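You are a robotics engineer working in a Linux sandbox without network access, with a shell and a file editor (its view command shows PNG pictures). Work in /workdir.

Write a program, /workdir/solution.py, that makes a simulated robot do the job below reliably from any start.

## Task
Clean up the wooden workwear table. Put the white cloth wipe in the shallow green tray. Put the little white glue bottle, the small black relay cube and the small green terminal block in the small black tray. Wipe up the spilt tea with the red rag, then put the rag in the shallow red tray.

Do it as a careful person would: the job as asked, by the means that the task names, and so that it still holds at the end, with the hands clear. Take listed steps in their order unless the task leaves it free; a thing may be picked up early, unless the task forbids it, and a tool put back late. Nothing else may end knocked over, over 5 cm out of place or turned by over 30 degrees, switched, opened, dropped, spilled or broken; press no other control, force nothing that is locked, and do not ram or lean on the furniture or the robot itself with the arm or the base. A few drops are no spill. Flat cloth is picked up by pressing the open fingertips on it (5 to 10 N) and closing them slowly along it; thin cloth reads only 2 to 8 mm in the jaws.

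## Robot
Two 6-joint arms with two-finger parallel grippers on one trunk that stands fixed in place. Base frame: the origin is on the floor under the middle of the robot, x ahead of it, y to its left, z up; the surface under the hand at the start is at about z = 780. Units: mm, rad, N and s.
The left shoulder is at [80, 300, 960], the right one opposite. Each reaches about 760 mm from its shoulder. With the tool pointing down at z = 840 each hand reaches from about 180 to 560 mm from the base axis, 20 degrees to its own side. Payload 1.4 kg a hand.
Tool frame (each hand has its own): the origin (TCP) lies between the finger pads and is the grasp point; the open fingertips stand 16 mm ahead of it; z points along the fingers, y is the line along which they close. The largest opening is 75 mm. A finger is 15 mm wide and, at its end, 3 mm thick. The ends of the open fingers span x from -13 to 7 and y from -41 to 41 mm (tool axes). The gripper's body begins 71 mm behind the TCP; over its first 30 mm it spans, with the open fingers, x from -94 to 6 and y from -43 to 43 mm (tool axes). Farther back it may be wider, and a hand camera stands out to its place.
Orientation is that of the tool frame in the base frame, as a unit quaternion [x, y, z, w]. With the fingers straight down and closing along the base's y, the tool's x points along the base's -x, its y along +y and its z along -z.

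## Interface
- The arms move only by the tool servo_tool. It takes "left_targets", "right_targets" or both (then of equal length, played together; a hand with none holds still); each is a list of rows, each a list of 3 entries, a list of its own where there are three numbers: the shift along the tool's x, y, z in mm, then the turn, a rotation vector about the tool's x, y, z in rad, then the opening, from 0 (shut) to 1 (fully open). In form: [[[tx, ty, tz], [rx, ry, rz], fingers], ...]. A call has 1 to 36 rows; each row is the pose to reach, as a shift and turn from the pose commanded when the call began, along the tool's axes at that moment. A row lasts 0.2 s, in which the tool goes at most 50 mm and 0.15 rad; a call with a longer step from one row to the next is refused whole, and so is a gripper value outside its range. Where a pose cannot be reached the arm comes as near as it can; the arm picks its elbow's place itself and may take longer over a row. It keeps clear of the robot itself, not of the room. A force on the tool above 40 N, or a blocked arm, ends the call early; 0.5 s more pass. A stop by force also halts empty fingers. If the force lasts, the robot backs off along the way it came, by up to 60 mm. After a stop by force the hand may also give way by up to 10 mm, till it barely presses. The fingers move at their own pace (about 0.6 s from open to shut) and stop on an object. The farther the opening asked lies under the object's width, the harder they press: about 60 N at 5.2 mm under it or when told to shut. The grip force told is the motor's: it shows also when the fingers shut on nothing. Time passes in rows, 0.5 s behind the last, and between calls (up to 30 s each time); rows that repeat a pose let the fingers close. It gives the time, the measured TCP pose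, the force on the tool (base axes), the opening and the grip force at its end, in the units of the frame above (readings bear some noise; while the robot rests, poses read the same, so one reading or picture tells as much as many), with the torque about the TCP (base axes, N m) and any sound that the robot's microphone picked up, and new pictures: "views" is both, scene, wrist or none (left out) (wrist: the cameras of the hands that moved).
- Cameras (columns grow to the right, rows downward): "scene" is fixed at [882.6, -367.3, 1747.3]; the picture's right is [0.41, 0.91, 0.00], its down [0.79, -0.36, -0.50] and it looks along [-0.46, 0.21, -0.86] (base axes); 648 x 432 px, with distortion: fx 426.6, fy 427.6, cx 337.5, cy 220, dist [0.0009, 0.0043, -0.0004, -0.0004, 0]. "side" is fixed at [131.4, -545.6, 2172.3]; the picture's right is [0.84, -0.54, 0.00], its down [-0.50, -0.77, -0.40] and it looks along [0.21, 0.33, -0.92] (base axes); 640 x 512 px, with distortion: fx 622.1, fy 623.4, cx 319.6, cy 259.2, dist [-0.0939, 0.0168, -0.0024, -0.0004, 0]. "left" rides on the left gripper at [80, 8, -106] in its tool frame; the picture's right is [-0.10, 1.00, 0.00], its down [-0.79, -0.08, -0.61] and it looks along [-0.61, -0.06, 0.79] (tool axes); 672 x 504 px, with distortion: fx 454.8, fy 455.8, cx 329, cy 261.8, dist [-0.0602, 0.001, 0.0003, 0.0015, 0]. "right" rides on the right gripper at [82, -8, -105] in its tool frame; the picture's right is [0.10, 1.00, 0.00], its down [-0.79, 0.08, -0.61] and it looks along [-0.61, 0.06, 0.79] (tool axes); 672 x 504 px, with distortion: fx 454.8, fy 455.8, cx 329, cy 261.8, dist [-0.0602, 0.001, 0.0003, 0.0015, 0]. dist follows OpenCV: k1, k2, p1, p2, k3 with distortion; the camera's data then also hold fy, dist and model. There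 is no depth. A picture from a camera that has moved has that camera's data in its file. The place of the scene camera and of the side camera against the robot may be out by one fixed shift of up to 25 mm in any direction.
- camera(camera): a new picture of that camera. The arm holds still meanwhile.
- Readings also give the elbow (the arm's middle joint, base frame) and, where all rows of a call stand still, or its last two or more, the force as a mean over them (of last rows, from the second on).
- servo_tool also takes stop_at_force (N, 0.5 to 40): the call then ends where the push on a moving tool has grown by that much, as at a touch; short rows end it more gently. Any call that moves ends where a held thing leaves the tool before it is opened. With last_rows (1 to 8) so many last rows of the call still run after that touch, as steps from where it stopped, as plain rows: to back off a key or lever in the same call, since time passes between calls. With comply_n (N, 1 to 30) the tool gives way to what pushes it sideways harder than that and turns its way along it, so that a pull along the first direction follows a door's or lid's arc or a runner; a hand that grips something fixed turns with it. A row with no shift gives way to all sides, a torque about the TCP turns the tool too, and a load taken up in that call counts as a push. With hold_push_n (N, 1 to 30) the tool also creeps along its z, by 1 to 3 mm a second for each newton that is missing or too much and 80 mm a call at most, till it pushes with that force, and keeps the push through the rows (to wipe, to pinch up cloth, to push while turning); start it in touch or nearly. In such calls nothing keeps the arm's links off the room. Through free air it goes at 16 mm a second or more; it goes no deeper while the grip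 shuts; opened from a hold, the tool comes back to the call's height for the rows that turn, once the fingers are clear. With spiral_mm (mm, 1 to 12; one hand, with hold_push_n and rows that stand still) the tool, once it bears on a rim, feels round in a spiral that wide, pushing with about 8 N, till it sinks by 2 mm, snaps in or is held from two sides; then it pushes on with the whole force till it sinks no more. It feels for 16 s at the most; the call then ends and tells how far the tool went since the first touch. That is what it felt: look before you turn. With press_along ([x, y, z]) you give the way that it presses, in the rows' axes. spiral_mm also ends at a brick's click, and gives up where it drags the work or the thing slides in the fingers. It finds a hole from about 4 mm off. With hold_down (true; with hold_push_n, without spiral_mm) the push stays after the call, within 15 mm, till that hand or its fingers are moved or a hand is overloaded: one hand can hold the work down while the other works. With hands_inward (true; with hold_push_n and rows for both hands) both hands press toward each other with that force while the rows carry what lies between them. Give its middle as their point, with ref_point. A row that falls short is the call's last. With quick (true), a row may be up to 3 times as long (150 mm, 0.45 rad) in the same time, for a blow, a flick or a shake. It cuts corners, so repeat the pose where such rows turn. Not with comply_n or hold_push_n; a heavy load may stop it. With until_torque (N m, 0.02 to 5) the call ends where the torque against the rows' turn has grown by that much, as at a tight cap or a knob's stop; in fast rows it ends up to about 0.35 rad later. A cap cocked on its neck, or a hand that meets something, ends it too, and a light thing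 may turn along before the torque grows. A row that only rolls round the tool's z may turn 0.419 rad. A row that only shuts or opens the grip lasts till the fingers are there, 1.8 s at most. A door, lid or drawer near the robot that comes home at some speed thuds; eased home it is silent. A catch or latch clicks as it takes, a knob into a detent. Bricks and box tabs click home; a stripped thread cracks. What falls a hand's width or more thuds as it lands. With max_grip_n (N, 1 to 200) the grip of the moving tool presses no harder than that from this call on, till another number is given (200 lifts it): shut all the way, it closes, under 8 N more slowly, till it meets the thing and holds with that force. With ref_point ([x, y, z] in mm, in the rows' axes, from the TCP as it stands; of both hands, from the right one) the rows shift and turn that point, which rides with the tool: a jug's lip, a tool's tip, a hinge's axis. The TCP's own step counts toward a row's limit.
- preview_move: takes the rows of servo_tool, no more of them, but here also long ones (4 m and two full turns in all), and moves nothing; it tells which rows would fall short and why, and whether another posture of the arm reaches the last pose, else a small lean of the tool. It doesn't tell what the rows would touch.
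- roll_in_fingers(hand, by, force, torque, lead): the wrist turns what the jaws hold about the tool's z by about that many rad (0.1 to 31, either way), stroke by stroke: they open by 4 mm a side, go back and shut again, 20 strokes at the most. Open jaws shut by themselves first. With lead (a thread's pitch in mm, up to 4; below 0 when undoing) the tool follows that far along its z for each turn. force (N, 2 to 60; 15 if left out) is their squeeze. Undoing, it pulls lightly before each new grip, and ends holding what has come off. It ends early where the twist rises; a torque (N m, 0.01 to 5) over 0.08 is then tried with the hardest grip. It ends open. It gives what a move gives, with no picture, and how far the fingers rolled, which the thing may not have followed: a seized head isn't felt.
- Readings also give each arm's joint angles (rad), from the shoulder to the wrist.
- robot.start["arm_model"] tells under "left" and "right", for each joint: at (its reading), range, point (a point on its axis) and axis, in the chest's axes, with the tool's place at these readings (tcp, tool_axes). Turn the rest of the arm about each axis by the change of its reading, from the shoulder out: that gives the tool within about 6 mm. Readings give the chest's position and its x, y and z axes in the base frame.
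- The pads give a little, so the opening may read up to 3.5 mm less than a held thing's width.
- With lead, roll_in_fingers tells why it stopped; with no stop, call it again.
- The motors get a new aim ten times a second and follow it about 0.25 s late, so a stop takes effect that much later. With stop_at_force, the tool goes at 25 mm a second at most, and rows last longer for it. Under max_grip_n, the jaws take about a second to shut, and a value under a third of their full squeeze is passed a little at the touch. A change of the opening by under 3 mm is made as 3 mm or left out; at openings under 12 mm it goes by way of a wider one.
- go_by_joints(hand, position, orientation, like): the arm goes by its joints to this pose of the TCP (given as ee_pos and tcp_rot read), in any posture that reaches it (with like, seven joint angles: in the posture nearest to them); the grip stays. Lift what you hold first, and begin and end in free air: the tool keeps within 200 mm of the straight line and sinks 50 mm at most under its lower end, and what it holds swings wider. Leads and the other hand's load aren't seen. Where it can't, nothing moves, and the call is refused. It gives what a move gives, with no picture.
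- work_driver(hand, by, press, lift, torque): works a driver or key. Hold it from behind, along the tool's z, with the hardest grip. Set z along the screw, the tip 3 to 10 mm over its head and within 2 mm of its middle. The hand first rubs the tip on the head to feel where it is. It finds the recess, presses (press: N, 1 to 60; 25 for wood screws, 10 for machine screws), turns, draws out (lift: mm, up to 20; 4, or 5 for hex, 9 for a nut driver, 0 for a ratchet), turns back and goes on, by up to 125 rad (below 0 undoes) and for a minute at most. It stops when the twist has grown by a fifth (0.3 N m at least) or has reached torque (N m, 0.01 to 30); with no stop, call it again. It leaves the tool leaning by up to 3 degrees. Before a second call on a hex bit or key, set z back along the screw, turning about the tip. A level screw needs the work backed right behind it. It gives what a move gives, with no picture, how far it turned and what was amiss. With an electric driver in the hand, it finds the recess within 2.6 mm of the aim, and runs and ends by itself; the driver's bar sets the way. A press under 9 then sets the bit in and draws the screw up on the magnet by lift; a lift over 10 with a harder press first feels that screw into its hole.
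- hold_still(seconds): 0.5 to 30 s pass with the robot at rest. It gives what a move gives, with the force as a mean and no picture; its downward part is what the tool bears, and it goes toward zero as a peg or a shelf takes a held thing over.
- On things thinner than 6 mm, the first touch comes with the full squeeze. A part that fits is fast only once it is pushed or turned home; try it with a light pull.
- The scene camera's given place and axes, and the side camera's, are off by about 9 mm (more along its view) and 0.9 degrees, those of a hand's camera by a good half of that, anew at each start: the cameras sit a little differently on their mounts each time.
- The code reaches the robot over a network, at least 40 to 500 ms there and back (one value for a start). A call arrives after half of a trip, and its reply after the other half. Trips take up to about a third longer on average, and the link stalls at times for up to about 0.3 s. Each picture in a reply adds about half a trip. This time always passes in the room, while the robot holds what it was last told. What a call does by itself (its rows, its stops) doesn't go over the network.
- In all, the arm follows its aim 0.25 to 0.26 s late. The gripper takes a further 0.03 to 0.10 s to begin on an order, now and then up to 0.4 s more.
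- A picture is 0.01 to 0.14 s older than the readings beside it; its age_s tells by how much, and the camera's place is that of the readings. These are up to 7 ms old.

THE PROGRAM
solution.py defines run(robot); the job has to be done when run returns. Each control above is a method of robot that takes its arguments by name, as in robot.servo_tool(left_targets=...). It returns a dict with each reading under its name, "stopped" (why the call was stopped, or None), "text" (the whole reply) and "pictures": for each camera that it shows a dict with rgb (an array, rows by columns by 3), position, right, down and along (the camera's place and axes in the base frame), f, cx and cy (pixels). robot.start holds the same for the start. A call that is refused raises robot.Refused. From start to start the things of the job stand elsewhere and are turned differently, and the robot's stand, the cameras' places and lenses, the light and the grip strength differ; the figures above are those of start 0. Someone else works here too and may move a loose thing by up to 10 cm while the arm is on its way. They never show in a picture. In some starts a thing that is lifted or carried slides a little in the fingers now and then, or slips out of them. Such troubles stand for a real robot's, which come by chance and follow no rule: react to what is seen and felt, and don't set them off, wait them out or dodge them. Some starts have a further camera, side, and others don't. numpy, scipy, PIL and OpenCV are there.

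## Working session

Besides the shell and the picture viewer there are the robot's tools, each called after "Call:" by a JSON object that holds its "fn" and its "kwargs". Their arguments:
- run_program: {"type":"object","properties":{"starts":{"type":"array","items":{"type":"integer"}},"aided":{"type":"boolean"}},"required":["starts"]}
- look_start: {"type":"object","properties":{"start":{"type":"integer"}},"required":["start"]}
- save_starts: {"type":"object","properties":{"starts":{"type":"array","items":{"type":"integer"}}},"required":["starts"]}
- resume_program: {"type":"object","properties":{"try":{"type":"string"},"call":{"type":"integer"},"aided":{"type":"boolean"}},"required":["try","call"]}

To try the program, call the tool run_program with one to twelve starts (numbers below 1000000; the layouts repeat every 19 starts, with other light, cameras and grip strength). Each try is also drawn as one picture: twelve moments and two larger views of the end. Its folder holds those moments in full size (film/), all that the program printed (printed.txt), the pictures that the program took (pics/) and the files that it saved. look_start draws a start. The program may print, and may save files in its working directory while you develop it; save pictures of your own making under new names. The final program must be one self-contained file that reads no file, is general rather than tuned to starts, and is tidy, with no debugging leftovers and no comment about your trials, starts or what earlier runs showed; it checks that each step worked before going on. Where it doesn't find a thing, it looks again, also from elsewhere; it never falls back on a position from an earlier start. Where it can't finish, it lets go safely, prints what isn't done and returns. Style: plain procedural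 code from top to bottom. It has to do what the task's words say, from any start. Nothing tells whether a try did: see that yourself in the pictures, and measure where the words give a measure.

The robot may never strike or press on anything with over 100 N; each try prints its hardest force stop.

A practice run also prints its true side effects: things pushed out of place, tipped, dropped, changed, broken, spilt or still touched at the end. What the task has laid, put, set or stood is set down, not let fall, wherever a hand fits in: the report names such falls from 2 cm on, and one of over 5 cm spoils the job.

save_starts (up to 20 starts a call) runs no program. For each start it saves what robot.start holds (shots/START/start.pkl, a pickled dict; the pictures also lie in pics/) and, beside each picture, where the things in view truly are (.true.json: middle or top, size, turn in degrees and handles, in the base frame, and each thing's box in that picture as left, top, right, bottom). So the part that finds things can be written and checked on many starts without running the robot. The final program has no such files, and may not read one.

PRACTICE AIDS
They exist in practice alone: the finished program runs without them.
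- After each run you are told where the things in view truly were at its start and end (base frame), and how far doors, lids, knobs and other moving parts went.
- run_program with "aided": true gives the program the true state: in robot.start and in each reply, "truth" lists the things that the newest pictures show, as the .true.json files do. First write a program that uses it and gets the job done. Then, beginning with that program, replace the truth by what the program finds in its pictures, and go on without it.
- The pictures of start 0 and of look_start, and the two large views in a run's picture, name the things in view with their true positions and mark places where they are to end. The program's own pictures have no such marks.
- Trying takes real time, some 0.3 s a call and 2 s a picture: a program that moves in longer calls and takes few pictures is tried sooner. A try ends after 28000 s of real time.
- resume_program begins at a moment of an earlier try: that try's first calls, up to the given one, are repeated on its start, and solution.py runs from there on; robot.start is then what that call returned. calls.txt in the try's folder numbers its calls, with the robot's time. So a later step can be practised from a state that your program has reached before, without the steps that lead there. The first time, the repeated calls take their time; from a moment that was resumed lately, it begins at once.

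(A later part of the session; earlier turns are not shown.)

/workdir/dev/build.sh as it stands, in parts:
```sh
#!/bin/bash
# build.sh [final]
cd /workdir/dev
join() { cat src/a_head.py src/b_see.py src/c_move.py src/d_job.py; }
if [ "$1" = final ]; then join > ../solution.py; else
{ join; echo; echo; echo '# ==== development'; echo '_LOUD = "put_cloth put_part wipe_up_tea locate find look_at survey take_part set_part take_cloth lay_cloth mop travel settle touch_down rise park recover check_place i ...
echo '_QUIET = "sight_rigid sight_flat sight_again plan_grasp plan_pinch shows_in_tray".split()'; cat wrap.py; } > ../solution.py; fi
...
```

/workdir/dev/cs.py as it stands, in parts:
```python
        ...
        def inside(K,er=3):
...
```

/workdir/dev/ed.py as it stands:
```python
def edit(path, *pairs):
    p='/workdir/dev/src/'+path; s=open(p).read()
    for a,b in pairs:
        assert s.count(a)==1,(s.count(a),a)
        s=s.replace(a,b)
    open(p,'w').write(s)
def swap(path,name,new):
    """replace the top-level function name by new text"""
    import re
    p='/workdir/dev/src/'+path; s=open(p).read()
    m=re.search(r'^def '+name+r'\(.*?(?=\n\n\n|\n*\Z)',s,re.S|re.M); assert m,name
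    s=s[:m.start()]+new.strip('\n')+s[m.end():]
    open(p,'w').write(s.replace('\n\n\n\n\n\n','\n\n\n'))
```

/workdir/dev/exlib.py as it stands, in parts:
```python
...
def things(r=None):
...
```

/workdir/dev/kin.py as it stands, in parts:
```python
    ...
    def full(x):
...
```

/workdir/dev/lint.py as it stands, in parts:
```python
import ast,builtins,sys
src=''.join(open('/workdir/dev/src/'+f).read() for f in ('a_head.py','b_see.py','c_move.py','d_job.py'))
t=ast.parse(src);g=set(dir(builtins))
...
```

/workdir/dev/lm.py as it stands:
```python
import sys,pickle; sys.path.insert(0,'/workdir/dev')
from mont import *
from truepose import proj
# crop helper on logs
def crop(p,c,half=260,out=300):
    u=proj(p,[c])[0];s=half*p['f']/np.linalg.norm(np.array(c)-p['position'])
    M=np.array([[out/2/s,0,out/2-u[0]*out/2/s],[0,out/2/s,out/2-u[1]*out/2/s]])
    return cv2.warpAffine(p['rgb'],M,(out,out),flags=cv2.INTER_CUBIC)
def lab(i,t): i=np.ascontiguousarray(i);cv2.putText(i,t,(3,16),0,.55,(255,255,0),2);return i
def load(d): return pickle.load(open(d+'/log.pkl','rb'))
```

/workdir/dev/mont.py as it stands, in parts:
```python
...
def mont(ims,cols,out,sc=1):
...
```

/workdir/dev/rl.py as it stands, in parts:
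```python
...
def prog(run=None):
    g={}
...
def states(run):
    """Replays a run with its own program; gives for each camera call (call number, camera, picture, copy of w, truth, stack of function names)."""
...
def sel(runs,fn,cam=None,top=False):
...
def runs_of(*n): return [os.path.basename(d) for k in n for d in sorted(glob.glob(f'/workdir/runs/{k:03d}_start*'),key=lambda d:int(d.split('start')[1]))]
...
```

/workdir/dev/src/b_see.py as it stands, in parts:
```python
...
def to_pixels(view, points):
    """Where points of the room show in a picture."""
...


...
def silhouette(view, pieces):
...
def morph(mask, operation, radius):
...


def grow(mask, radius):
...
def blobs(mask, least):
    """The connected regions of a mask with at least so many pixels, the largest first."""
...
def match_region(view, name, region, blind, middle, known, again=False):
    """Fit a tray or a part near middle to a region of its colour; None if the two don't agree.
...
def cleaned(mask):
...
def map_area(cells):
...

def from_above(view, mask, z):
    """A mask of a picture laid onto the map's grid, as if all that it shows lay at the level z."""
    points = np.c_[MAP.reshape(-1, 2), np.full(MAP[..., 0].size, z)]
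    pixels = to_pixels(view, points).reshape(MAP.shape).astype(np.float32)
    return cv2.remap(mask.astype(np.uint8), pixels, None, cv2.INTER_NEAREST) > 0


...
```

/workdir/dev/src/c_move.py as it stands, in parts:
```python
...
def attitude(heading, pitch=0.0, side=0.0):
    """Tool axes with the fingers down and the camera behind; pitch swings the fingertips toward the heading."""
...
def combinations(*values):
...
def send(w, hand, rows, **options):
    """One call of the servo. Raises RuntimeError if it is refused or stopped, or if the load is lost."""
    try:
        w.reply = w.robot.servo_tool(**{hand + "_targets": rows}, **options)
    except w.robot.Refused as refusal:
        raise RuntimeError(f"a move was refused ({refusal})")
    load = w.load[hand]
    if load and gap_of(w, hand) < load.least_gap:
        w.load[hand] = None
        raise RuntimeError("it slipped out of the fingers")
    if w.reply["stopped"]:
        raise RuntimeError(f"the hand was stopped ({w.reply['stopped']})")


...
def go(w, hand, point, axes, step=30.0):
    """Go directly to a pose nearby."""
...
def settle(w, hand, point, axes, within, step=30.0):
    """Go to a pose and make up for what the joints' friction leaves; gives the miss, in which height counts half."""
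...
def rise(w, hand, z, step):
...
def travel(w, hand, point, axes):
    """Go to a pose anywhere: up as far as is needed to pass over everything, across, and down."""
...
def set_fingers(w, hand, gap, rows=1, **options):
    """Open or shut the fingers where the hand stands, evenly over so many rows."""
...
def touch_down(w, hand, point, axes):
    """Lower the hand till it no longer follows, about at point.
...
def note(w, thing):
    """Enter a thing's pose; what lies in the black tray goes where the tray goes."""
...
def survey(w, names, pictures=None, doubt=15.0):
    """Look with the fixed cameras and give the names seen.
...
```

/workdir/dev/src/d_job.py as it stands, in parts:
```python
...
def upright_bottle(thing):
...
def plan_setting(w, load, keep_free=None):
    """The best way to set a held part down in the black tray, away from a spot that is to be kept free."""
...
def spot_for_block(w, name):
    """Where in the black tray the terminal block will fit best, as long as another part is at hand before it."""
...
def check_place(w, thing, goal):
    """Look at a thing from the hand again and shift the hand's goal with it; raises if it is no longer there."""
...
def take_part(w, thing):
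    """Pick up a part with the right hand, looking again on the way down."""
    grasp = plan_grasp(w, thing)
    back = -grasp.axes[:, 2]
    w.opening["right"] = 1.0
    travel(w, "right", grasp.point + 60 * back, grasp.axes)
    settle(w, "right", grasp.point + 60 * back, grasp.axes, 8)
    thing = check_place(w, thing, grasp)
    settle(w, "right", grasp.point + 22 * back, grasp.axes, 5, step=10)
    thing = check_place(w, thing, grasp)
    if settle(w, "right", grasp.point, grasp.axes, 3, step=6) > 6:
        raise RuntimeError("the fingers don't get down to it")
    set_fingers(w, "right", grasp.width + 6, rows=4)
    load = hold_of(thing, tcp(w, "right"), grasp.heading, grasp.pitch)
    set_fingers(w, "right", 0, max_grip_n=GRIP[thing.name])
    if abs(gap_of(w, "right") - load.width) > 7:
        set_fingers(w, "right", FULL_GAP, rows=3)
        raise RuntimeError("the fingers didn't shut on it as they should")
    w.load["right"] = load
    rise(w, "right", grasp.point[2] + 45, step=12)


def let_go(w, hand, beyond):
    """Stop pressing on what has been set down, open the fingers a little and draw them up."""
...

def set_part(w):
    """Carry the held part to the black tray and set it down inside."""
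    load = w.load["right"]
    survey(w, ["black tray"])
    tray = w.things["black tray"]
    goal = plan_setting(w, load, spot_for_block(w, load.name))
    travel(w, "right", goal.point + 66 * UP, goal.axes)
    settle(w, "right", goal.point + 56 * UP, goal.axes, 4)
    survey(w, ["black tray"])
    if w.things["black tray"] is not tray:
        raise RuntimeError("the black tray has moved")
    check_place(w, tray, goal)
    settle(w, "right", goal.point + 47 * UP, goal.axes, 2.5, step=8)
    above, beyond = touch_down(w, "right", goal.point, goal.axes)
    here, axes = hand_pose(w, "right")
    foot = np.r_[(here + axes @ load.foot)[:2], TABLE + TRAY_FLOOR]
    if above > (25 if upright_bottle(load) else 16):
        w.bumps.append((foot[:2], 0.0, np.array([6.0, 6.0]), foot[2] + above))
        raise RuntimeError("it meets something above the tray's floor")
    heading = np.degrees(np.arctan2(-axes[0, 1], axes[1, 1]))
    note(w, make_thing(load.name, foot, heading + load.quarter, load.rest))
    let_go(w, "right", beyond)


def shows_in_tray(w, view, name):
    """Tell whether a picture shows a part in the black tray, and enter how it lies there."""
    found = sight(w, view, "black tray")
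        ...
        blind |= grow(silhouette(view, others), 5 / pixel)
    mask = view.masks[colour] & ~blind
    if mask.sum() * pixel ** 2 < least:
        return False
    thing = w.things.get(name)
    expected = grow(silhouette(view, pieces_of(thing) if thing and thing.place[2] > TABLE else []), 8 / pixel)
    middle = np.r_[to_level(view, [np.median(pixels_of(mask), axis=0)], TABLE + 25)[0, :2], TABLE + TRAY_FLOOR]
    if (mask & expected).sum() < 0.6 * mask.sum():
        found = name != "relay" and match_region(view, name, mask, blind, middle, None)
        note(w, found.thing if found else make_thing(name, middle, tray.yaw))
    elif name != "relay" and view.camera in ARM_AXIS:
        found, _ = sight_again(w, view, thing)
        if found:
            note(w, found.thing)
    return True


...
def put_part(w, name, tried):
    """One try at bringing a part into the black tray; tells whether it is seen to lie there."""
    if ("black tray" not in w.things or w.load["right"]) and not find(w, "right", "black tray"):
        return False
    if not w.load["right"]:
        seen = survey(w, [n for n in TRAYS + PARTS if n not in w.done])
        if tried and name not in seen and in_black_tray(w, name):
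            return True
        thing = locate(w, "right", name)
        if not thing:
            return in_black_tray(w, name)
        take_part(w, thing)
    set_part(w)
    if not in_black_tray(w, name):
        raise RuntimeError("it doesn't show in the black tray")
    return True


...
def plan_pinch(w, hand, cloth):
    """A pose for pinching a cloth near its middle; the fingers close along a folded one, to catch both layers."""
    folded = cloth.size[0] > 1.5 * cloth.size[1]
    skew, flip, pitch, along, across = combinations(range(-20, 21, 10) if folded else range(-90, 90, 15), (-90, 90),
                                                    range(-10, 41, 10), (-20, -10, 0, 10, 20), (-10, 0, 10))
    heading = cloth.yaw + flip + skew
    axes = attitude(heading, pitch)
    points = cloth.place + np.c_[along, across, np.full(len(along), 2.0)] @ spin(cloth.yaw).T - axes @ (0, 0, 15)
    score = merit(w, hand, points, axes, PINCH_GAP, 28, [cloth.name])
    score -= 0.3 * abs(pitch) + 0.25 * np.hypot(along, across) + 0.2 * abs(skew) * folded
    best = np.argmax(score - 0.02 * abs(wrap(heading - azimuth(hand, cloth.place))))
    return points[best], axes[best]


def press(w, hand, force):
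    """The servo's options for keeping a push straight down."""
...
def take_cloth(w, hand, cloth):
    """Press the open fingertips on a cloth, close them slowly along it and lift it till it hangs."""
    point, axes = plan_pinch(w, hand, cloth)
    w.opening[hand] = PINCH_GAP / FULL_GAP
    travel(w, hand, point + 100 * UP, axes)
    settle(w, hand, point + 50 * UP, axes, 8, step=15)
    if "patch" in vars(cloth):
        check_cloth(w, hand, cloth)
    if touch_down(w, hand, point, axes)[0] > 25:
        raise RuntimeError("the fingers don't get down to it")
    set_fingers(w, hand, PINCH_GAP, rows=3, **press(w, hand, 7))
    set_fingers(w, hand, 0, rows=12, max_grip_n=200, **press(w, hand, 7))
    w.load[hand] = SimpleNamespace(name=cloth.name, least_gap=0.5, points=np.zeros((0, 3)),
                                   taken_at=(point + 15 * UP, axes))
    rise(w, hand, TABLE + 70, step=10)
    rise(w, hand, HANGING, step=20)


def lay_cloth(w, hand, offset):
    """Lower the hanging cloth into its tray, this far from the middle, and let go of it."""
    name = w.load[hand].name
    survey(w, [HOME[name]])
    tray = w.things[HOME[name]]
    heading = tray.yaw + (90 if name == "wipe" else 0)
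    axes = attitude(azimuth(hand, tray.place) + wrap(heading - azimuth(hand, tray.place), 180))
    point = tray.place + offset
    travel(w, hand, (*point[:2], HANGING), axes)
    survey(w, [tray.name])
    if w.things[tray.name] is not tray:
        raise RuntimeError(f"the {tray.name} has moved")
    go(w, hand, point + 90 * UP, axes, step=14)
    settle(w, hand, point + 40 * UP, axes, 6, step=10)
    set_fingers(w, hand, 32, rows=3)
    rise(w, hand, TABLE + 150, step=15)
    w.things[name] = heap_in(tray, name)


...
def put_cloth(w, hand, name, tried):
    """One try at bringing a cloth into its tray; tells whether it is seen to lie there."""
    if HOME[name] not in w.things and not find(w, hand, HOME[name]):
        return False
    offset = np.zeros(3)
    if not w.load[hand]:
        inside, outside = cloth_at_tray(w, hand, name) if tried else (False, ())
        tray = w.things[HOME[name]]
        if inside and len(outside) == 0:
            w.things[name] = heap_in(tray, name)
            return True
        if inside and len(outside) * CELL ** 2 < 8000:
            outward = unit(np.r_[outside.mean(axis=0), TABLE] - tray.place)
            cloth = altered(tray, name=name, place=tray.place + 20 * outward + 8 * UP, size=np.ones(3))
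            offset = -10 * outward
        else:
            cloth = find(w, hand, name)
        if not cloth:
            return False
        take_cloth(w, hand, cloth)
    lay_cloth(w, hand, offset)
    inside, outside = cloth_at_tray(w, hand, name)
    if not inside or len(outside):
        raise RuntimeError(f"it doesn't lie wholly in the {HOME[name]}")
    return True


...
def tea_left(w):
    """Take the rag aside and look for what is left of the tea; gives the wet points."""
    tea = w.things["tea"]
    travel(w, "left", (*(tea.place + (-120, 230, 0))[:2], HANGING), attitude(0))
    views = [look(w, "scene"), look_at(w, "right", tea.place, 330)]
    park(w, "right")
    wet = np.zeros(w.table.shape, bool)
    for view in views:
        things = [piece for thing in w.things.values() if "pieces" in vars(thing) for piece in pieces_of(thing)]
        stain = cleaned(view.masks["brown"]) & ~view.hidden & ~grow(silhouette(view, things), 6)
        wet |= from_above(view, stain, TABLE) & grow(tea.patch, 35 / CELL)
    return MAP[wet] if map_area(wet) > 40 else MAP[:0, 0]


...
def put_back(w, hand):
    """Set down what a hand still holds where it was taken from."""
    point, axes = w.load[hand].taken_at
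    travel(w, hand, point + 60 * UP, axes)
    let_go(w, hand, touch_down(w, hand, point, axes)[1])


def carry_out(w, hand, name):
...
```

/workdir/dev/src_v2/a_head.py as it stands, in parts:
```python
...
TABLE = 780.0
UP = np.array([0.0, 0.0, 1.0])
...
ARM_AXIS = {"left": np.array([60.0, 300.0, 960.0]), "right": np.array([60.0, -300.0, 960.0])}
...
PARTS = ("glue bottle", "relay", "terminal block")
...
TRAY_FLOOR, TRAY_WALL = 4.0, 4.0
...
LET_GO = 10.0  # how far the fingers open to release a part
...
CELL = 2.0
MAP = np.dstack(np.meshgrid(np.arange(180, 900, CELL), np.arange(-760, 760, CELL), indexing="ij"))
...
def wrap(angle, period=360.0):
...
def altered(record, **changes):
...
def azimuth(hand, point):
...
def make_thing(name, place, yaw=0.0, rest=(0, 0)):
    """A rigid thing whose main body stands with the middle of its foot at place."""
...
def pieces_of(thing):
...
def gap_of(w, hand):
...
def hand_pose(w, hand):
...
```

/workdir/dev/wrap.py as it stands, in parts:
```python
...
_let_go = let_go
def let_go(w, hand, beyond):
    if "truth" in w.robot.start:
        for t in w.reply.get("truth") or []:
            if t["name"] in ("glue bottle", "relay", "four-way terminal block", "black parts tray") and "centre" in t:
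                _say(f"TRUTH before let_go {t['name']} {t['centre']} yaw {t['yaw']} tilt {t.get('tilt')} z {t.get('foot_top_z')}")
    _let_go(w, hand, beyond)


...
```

```bash
cd /workdir/dev; cat > t22.py <<'E'
# local contrast of warmth for tea remnants
import rl,sys,numpy as np,cv2
from mont import mont
from lm import lab
g=rl.prog();ims=[];MAP=g['MAP']
def top(v,img,c):
    a=np.arange(-100,100,2.);P=np.dstack(np.meshgrid(c[0]+a,c[1]+a,indexing='ij'))
    px=g['to_pixels'](v,np.c_[P.reshape(-1,2),np.full(len(a)**2,780.)]).reshape(P.shape).astype(np.float32)
    return cv2.remap(img,px,None,cv2.INTER_LINEAR)
for run,i,cam,pic,w,T,stack in rl.sel(rl.runs_of(*map(int,sys.argv[1:])),'tea_left'):
    v=g['make_view'](w,cam,pic);c=w.things['tea'].place
    rgb=cv2.GaussianBlur(v.rgb.astype(np.float32),(0,0),0.7 if cam=='scene' else 2)+4
    warm=top(v,np.log(rgb[...,0]/rgb[...,2]),c)
    u=np.clip(warm*200,0,255).astype(np.uint8)
    d=(u.astype(float)-cv2.medianBlur(u,25))/200
    core=d[20:80,20:80]
    print(run[2:],i,cam,'%.2f %.2f'%(core.min(),core.max()),end=' | ')
    ims.append(lab(cv2.resize(np.dstack([np.clip(128+d*800,0,255).astype(np.uint8)]*3),(150,150)),f'{run[2:3]}/{run[9:]} {cam[0]}'))
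mont(ims,10,'m.png',1)
E
python3 t22.py 8 9
```

```text
8_start0 285 scene -0.06 0.04 | 8_start0 287 right -0.04 0.04 | 8_start1 319 scene -0.05 0.04 | 8_start1 321 right -0.04 0.04 | 8_start2 383 scene -0.04 0.05 | 8_start2 385 right -0.07 0.04 | 8_start3 206 scene -0.09 0.14 | 8_start3 208 right -0.06 0.17 | 8_start5 179 scene -0.08 0.07 | 8_start5 181 right -0.03 0.04 | 8_start6 371 scene -0.09 0.07 | 8_start6 373 right -0.09 0.83 | 8_start7 159 scene -0.06 0.07 | 8_start7 161 right -0.04 0.04 | 8_start8 388 scene -0.06 0.06 | 8_start8 390 right -0.04 0.05 | 9_start2 175 scene -0.04 0.06 | 9_start2 177 right -0.06 0.07 | 9_start6 171 scene -0.07 0.10 | 9_start6 173 right -0.07 0.84 | 9_start9 243 scene -0.19 0.14 | 9_start9 245 right -0.07 0.16 | 9_start10 176 scene -0.04 0.04 | 9_start10 178 right -0.04 0.04 | 9_start11 148 scene -0.07 0.05 | 9_start11 150 right -0.04 0.04 | 9_start12 166 scene -0.07 0.23 | 9_start12 168 right -0.04 0.08 | 9_start13 150 scene -0.07 0.05 | 9_start13 152 right -0.04 0.07 | 9_start14 189 scene -0.06 0.06 | 9_start14 191 right -0.04 0.04 | 9_start15 148 scene -0.07 0.09 | 9_start15 150 right -0.04 0.04 | 9_start17 172 scene -0.06 0.07 | 9_start17 174 right -0.03 0.04 | 
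```

View /workdir/dev/m.png

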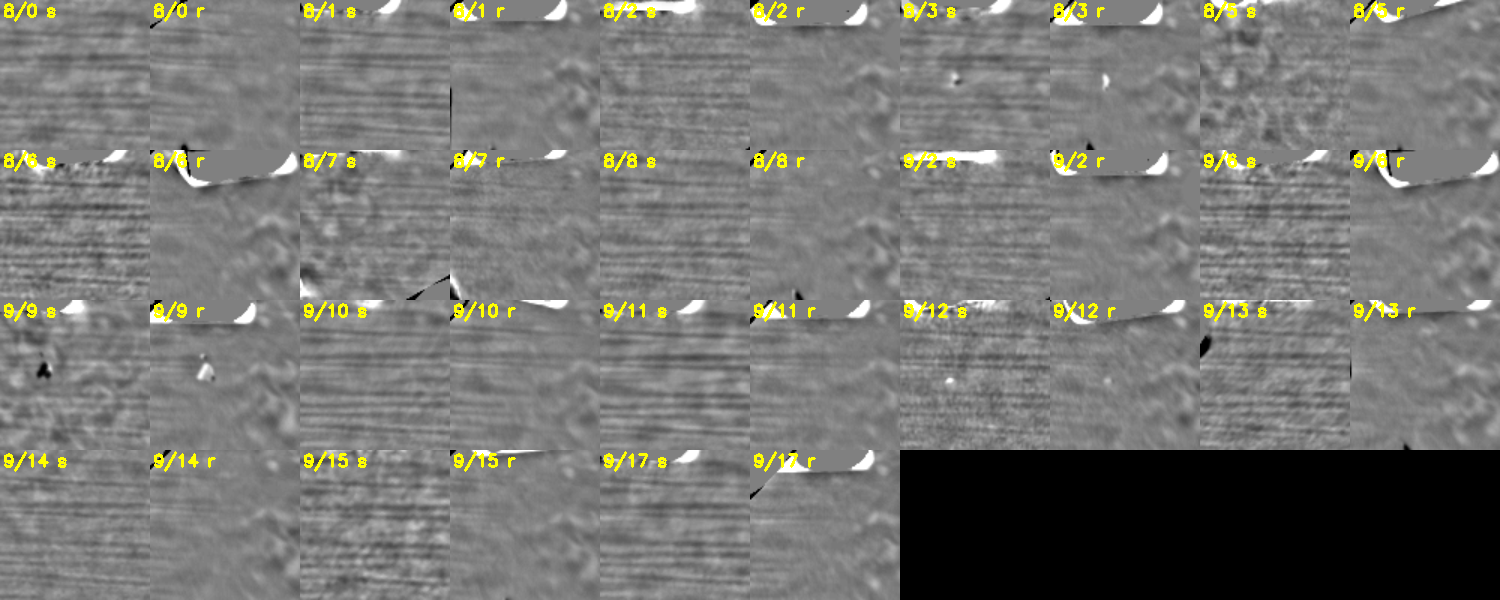

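```bash
cd /workdir/dev; cat > t23.py <<'E'
import rl,sys,numpy as np,cv2
from mont import mont
from lm import lab
g=rl.prog();ims=[]
for run in sys.argv[2:]:
  for i,cam,pic,w,T,stack in rl.states(run):
    if cam!='scene' or not({'lay_cloth','cloth_at_tray'}&set(stack)) or (('wipe' in w.done)!=(sys.argv[1]=='rag')): continue
    v=g['make_view'](w,cam,pic);hand='left' if 'wipe' in w.done else 'right'
    c=g['tcp'](w,hand)-[0,0,80] if 'lay_cloth' in stack else w.things['red tray' if hand=='left' else 'green tray'].place
    u=g['to_pixels'](v,[c])[0]
    ims.append(lab(cv2.resize(cv2.getRectSubPix(v.rgb,(130,130),tuple(map(float,u))),(230,230),interpolation=cv2.INTER_CUBIC),f'{run[9:]} {i}'))
mont(ims,7,'m.png',1)
E
python3 t23.py wipe 009_start10 009_start11 009_start2 009_start6 009_start13
```

```text
(no output)
```

View /workdir/dev/m.png

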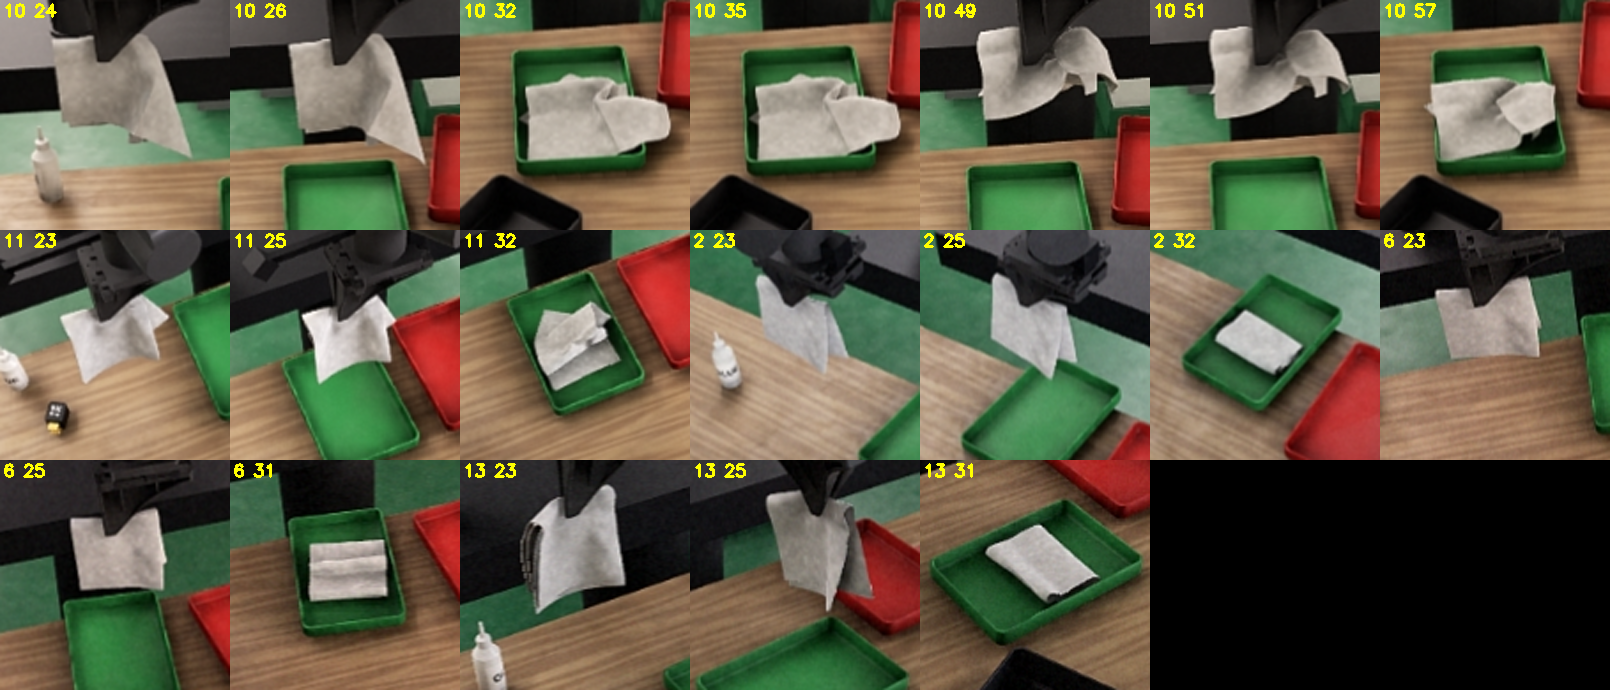

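```bash
cd /workdir/dev; cat > t24.py <<'E'
import rl,sys,numpy as np,cv2
np.set_printoptions(precision=0,suppress=True)
g=rl.prog()
for run in rl.runs_of(*map(int,sys.argv[1:])):
  seen=set()
  for i,cam,pic,w,T,stack in rl.states(run):
    if cam!='scene' or 'cloth_at_tray' not in stack: continue
    name='rag' if 'wipe' in w.done else 'wipe'
    if name not in w.things or 'pieces' not in vars(w.things[name]) or name in seen: continue
    seen.add(name)
    v=g['make_view'](w,cam,pic);tray=w.things[g['HOME'][name]]
    m=v.masks['white'] if name=='wipe' else v.masks['red']&~v.masks['tray red']
    P=g['MAP'][g['morph'](g['from_above'](v,m,797),cv2.MORPH_OPEN,3)]
    l=(np.c_[P,np.zeros(len(P))]-tray.place)@g['spin'](tray.yaw);l=l[(abs(l[:,0])<130)&(abs(l[:,1])<(110 if name=='wipe' else 90))]
    if len(l): print(run,name,'long',np.percentile(l[:,0],[1,99]),'short',np.percentile(l[:,1],[1,99]))
E
python3 t24.py 8 9 | sort -k2,2 -s
```

```text
008_start0 rag long [-68.  58.] short [-46.  25.]
008_start1 rag long [-53.  83.] short [-36.  45.]
008_start2 rag long [-65.  76.] short [-39.  54.]
008_start3 rag long [-58.  60.] short [-12.  80.]
008_start5 rag long [-67.  77.] short [-50.  55.]
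008_start6 rag long [-76.  34.] short [-52.  22.]
008_start7 rag long [-79.  82.] short [-43.  38.]
008_start8 rag long [-90.  56.] short [-47.  43.]
009_start2 rag long [-80.  44.] short [-30.  48.]
009_start6 rag long [-73.  -2.] short [-48.  34.]
009_start9 rag long [-95.  71.] short [-37.  51.]
009_start10 rag long [-66.  73.] short [-42.  34.]
009_start11 rag long [-76.  72.] short [-32.  43.]
009_start12 rag long [-99.  42.] short [-21.  73.]
009_start13 rag long [-62.  46.] short [-28.  35.]
009_start14 rag long [-91.  66.] short [-39.  26.]
009_start15 rag long [-79.  54.] short [-19.  56.]
009_start17 rag long [-66.  58.] short [-49.  46.]
008_start0 wipe long [-50.  26.] short [-46.  53.]
008_start1 wipe long [-44.  57.] short [-51.  48.]
008_start2 wipe long [-28.  41.] short [-53.  50.]
008_start3 wipe long [-50.  40.] short [-42.  67.]
008_start5 wipe long [-63.  39.] short [-44.  58.]
008_start6 wipe long [-27.  41.] short [-54.  46.]
008_start7 wipe long [-47.  49.] short [-51.  49.]
008_start8 wipe long [-41.  39.] short [-42.  58.]
009_start2 wipe long [-21.  43.] short [-51.  50.]
009_start6 wipe long [-40.  53.] short [-47.  55.]
009_start9 wipe long [-45.  37.] short [-47.  51.]
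009_start10 wipe long [-84.  41.] short [-93.  49.]
009_start11 wipe long [-48.  58.] short [-54.  50.]
009_start12 wipe long [-45.  46.] short [-42.  54.]
009_start13 wipe long [-30.  40.] short [-51.  48.]
009_start14 wipe long [-51.  25.] short [-54.  47.]
009_start15 wipe long [-35.  33.] short [-53.  44.]
009_start17 wipe long [-34.  36.] short [-50.  50.]
```

```bash
cd /workdir/dev; cp -r src src_v3; cat > e1.py <<'E'
from ed import edit, swap
edit('c_move.py',
('''    if w.reply["stopped"]:
        raise RuntimeError(f"the hand was stopped ({w.reply['stopped']})")''',
'''    if w.reply["stopped"] and (load or "left the tool" not in w.reply["stopped"]):
        raise RuntimeError(f"the hand was stopped ({w.reply['stopped']})")'''))
edit('b_see.py',
('''def from_above(view, mask, z):
    """A mask of a picture laid onto the map's grid, as if all that it shows lay at the level z."""
    points = np.c_[MAP.reshape(-1, 2), np.full(MAP[..., 0].size, z)]
    pixels = to_pixels(view, points).reshape(MAP.shape).astype(np.float32)
    return cv2.remap(mask.astype(np.uint8), pixels, None, cv2.INTER_NEAREST) > 0
''','''def from_above(view, image, z):
    """A picture or a mask laid onto the map's grid, as if all that it shows lay at the level z."""
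    points = np.c_[MAP.reshape(-1, 2), np.full(MAP[..., 0].size, z)]
    pixels = to_pixels(view, points).reshape(MAP.shape).astype(np.float32)
    return cv2.remap(image.astype(np.uint8), pixels, None, cv2.INTER_NEAREST).astype(image.dtype)


def stains(w, view):
    """The cells of the map where a picture shows tea, or a spot that is browner or shinier than the wood round it."""
    things = [piece for thing in w.things.values() if "pieces" in vars(thing) for piece in pieces_of(thing)]
    covered = view.hidden | silhouette(view, things) | morph(view.masks["red"], cv2.MORPH_OPEN, 4)
    bare = ~grow(~from_above(view, ~covered, TABLE) | ~w.table, 16 / CELL)
    rgb = cv2.GaussianBlur(view.rgb.astype(np.float32), (0, 0), 2.0 if view.camera in ARM_AXIS else 0.7) + 4
    warmth = from_above(view, np.clip(200 * np.log(rgb[..., 0] / rgb[..., 2]), 0, 255).astype(np.uint8), TABLE)
    odd = np.any(blobs(bare & (cv2.absdiff(warmth, cv2.medianBlur(warmth, 25)) > 21), 6), axis=0)
    return bare & (odd | from_above(view, cleaned(view.masks["brown"]), TABLE))
'''))
edit('d_job.py',
('''    wet = np.zeros(w.table.shape, bool)
    for view in views:
        things = [piece for thing in w.things.values() if "pieces" in vars(thing) for piece in pieces_of(thing)]
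        stain = cleaned(view.masks["brown"]) & ~view.hidden & ~grow(silhouette(view, things), 6)
        wet |= from_above(view, stain, TABLE) & grow(tea.patch, 35 / CELL)
    return MAP[wet] if map_area(wet) > 40 else MAP[:0, 0]
''','''    wet = np.any([stains(w, view) for view in views], axis=0) & grow(tea.patch, 50 / CELL)
    return MAP[wet] if map_area(wet) > 20 else MAP[:0, 0]
'''),
('''    set_fingers(w, hand, 0, rows=12, max_grip_n=200, **press(w, hand, 7))
''','''    for rows in (12, 1, 1):  # the call ends early if the fold loses touch with a pad as it rises
        set_fingers(w, hand, 0, rows=rows, max_grip_n=200, **press(w, hand, 7))
        if not w.reply["stopped"]:
            break
'''),
('''    heading = tray.yaw + (90 if name == "wipe" else 0)
    axes = attitude(azimuth(hand, tray.place) + wrap(heading - azimuth(hand, tray.place), 180))
''','''    axes = attitude(azimuth(hand, tray.place) + wrap(tray.yaw - azimuth(hand, tray.place), 180))
'''),
('''"""Lower the hanging cloth into its tray, this far from the middle, and let go of it."""''',
 '''"""Lower the hanging cloth into its tray, this far from the middle and with its ridge along it, and let go."""'''),
('''            cloth = altered(tray, name=name, place=tray.place + 20 * outward + 8 * UP, size=np.ones(3))
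''','''            cloth = altered(tray, name=name, place=tray.place + 20 * outward + 8 * UP, size=np.array([2, 1, 1]),
                            yaw=np.degrees(np.arctan2(outward[1], outward[0])))
'''),
('''    """A pose for pinching a cloth near its middle; the fingers close along a folded one, to catch both layers."""
    folded = cloth.size[0] > 1.5 * cloth.size[1]
    skew, flip, pitch, along, across = combinations(range(-20, 21, 10) if folded else range(-90, 90, 15), (-90, 90),
''','''    """A pose for pinching a cloth near its middle; the fingers close along a long one, which folds it in two."""
    oblong = cloth.size[0] > 1.5 * cloth.size[1]
    skew, flip, pitch, along, across = combinations(range(-20, 21, 10) if oblong else range(-90, 90, 15), (-90, 90),
'''),
('0.2 * abs(skew) * folded','0.2 * abs(skew) * oblong'),
('''    point, axes = w.load[hand].taken_at
    travel(w, hand, point + 60 * UP, axes)
''','''    point, axes = w.load[hand].taken_at
    if has_slid(w, hand):
        point = point + (35 if upright_bottle(w.load[hand]) else 8) * UP
    travel(w, hand, point + 60 * UP, axes)
'''),
('''    """One try at bringing a part into the black tray; tells whether it is seen to lie there."""
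''','''    """One try at bringing a part into the black tray; tells whether it is seen to lie there."""
    if not tried:
        w.bumps = []
    if has_slid(w, "right"):
        put_back(w, "right")
'''),
('''        found = name != "relay" and match_region(view, name, mask, blind, middle, None)
        note(w, found.thing if found else make_thing(name, middle, tray.yaw))
''','''        found = name != "relay" and match_region(view, name, mask, blind, middle, None)
        if found or not expected.any():
            note(w, found.thing if found else make_thing(name, middle, tray.yaw))
'''))
swap('d_job.py','let_go','''
def has_slid(w, hand):
    """Tell whether a part has slid down so far that the fingers hold it by another place."""
    load = w.load[hand]
    return bool(load) and load.name in PARTS and abs(gap_of(w, hand) - load.width) > 7


def let_go(w, hand, beyond):
    """Stop pressing on what has been set down, open the fingers a little and draw them up; gives where they let go."""
    here, axes = hand_pose(w, hand)
    go(w, hand, here + beyond * UP, axes)
    here, axes = hand_pose(w, hand)
    set_fingers(w, hand, gap_of(w, hand) + LET_GO, rows=4)
    rise(w, hand, here[2] + 75, step=10)
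    return here, axes
''')
swap('d_job.py','set_part','''
def set_part(w):
    """Carry the held part to the black tray and set it down inside."""
    load = w.load["right"]
    survey(w, ["black tray"])
    tray = w.things["black tray"]
    goal = plan_setting(w, load, spot_for_block(w, load.name))
    travel(w, "right", goal.point + 66 * UP, goal.axes)
    if has_slid(w, "right"):
        raise RuntimeError("it has slid in the fingers")
    settle(w, "right", goal.point + 56 * UP, goal.axes, 4)
    survey(w, ["black tray"], doubt=30)  # the black hand over it blurs its outline
    if w.things["black tray"] is not tray:
        raise RuntimeError("the black tray has moved")
    check_place(w, tray, goal)
    settle(w, "right", goal.point + 47 * UP, goal.axes, 2.5, step=8)
    above, beyond = touch_down(w, "right", goal.point, goal.axes)
    crowded = len(w.bumps) >= 3  # then it may rest on another part
    if above > (38 if crowded else 25 if upright_bottle(load) else 16):
        here, axes = hand_pose(w, "right")
        w.bumps.append(((here + axes @ load.foot)[:2], 0.0, np.array([6.0, 6.0]), TABLE + TRAY_FLOOR + above))
        raise RuntimeError("it meets something above the tray's floor")
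    here, axes = let_go(w, "right", beyond)
    foot, heading = (here + axes @ load.foot)[:2], np.degrees(np.arctan2(-axes[0, 1], axes[1, 1]))
    note(w, make_thing(load.name, np.r_[foot, TABLE + TRAY_FLOOR], heading + load.quarter, load.rest))
''')
edit('d_job.py',('''    rise(w, "right", grasp.point[2] + 45, step=12)
''','''    rise(w, "right", grasp.point[2] + 45, step=12)
    if has_slid(w, "right"):
        raise RuntimeError("it has slid in the fingers")
'''))
s=open('wrap.py').read().replace("    _let_go(w, hand, beyond)","    return _let_go(w, hand, beyond)");open('wrap.py','w').write(s)
E
python3 e1.py; python3 lint.py; cat > t25.py <<'E'
import rl,sys,numpy as np,cv2
np.set_printoptions(precision=0,suppress=True)
g=rl.prog()
for run,i,cam,pic,w,T,stack in rl.sel(rl.runs_of(*map(int,sys.argv[1:])),'tea_left'):
    v=g['make_view'](w,cam,pic);t=w.things['tea']
    m=g['stains'](w,v)&g['grow'](t.patch,25)
    if m.any(): print(run,i,cam,g['map_area'](m),g['MAP'][m].mean(0)-t.place[:2])
E
python3 t25.py 7 8 9
```

```text
unused globals {'run'}
008_start3 206 scene 32.0 [  1. -29.]
008_start3 208 right 68.0 [  6. -27.]
009_start9 243 scene 196.0 [ -5. -43.]
009_start9 245 right 116.0 [ -6. -30.]
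009_start12 166 scene 44.0 [  7. -35.]
```

```bash
cd /workdir/dev
./build.sh
```

```text
1494 ../solution.py
```

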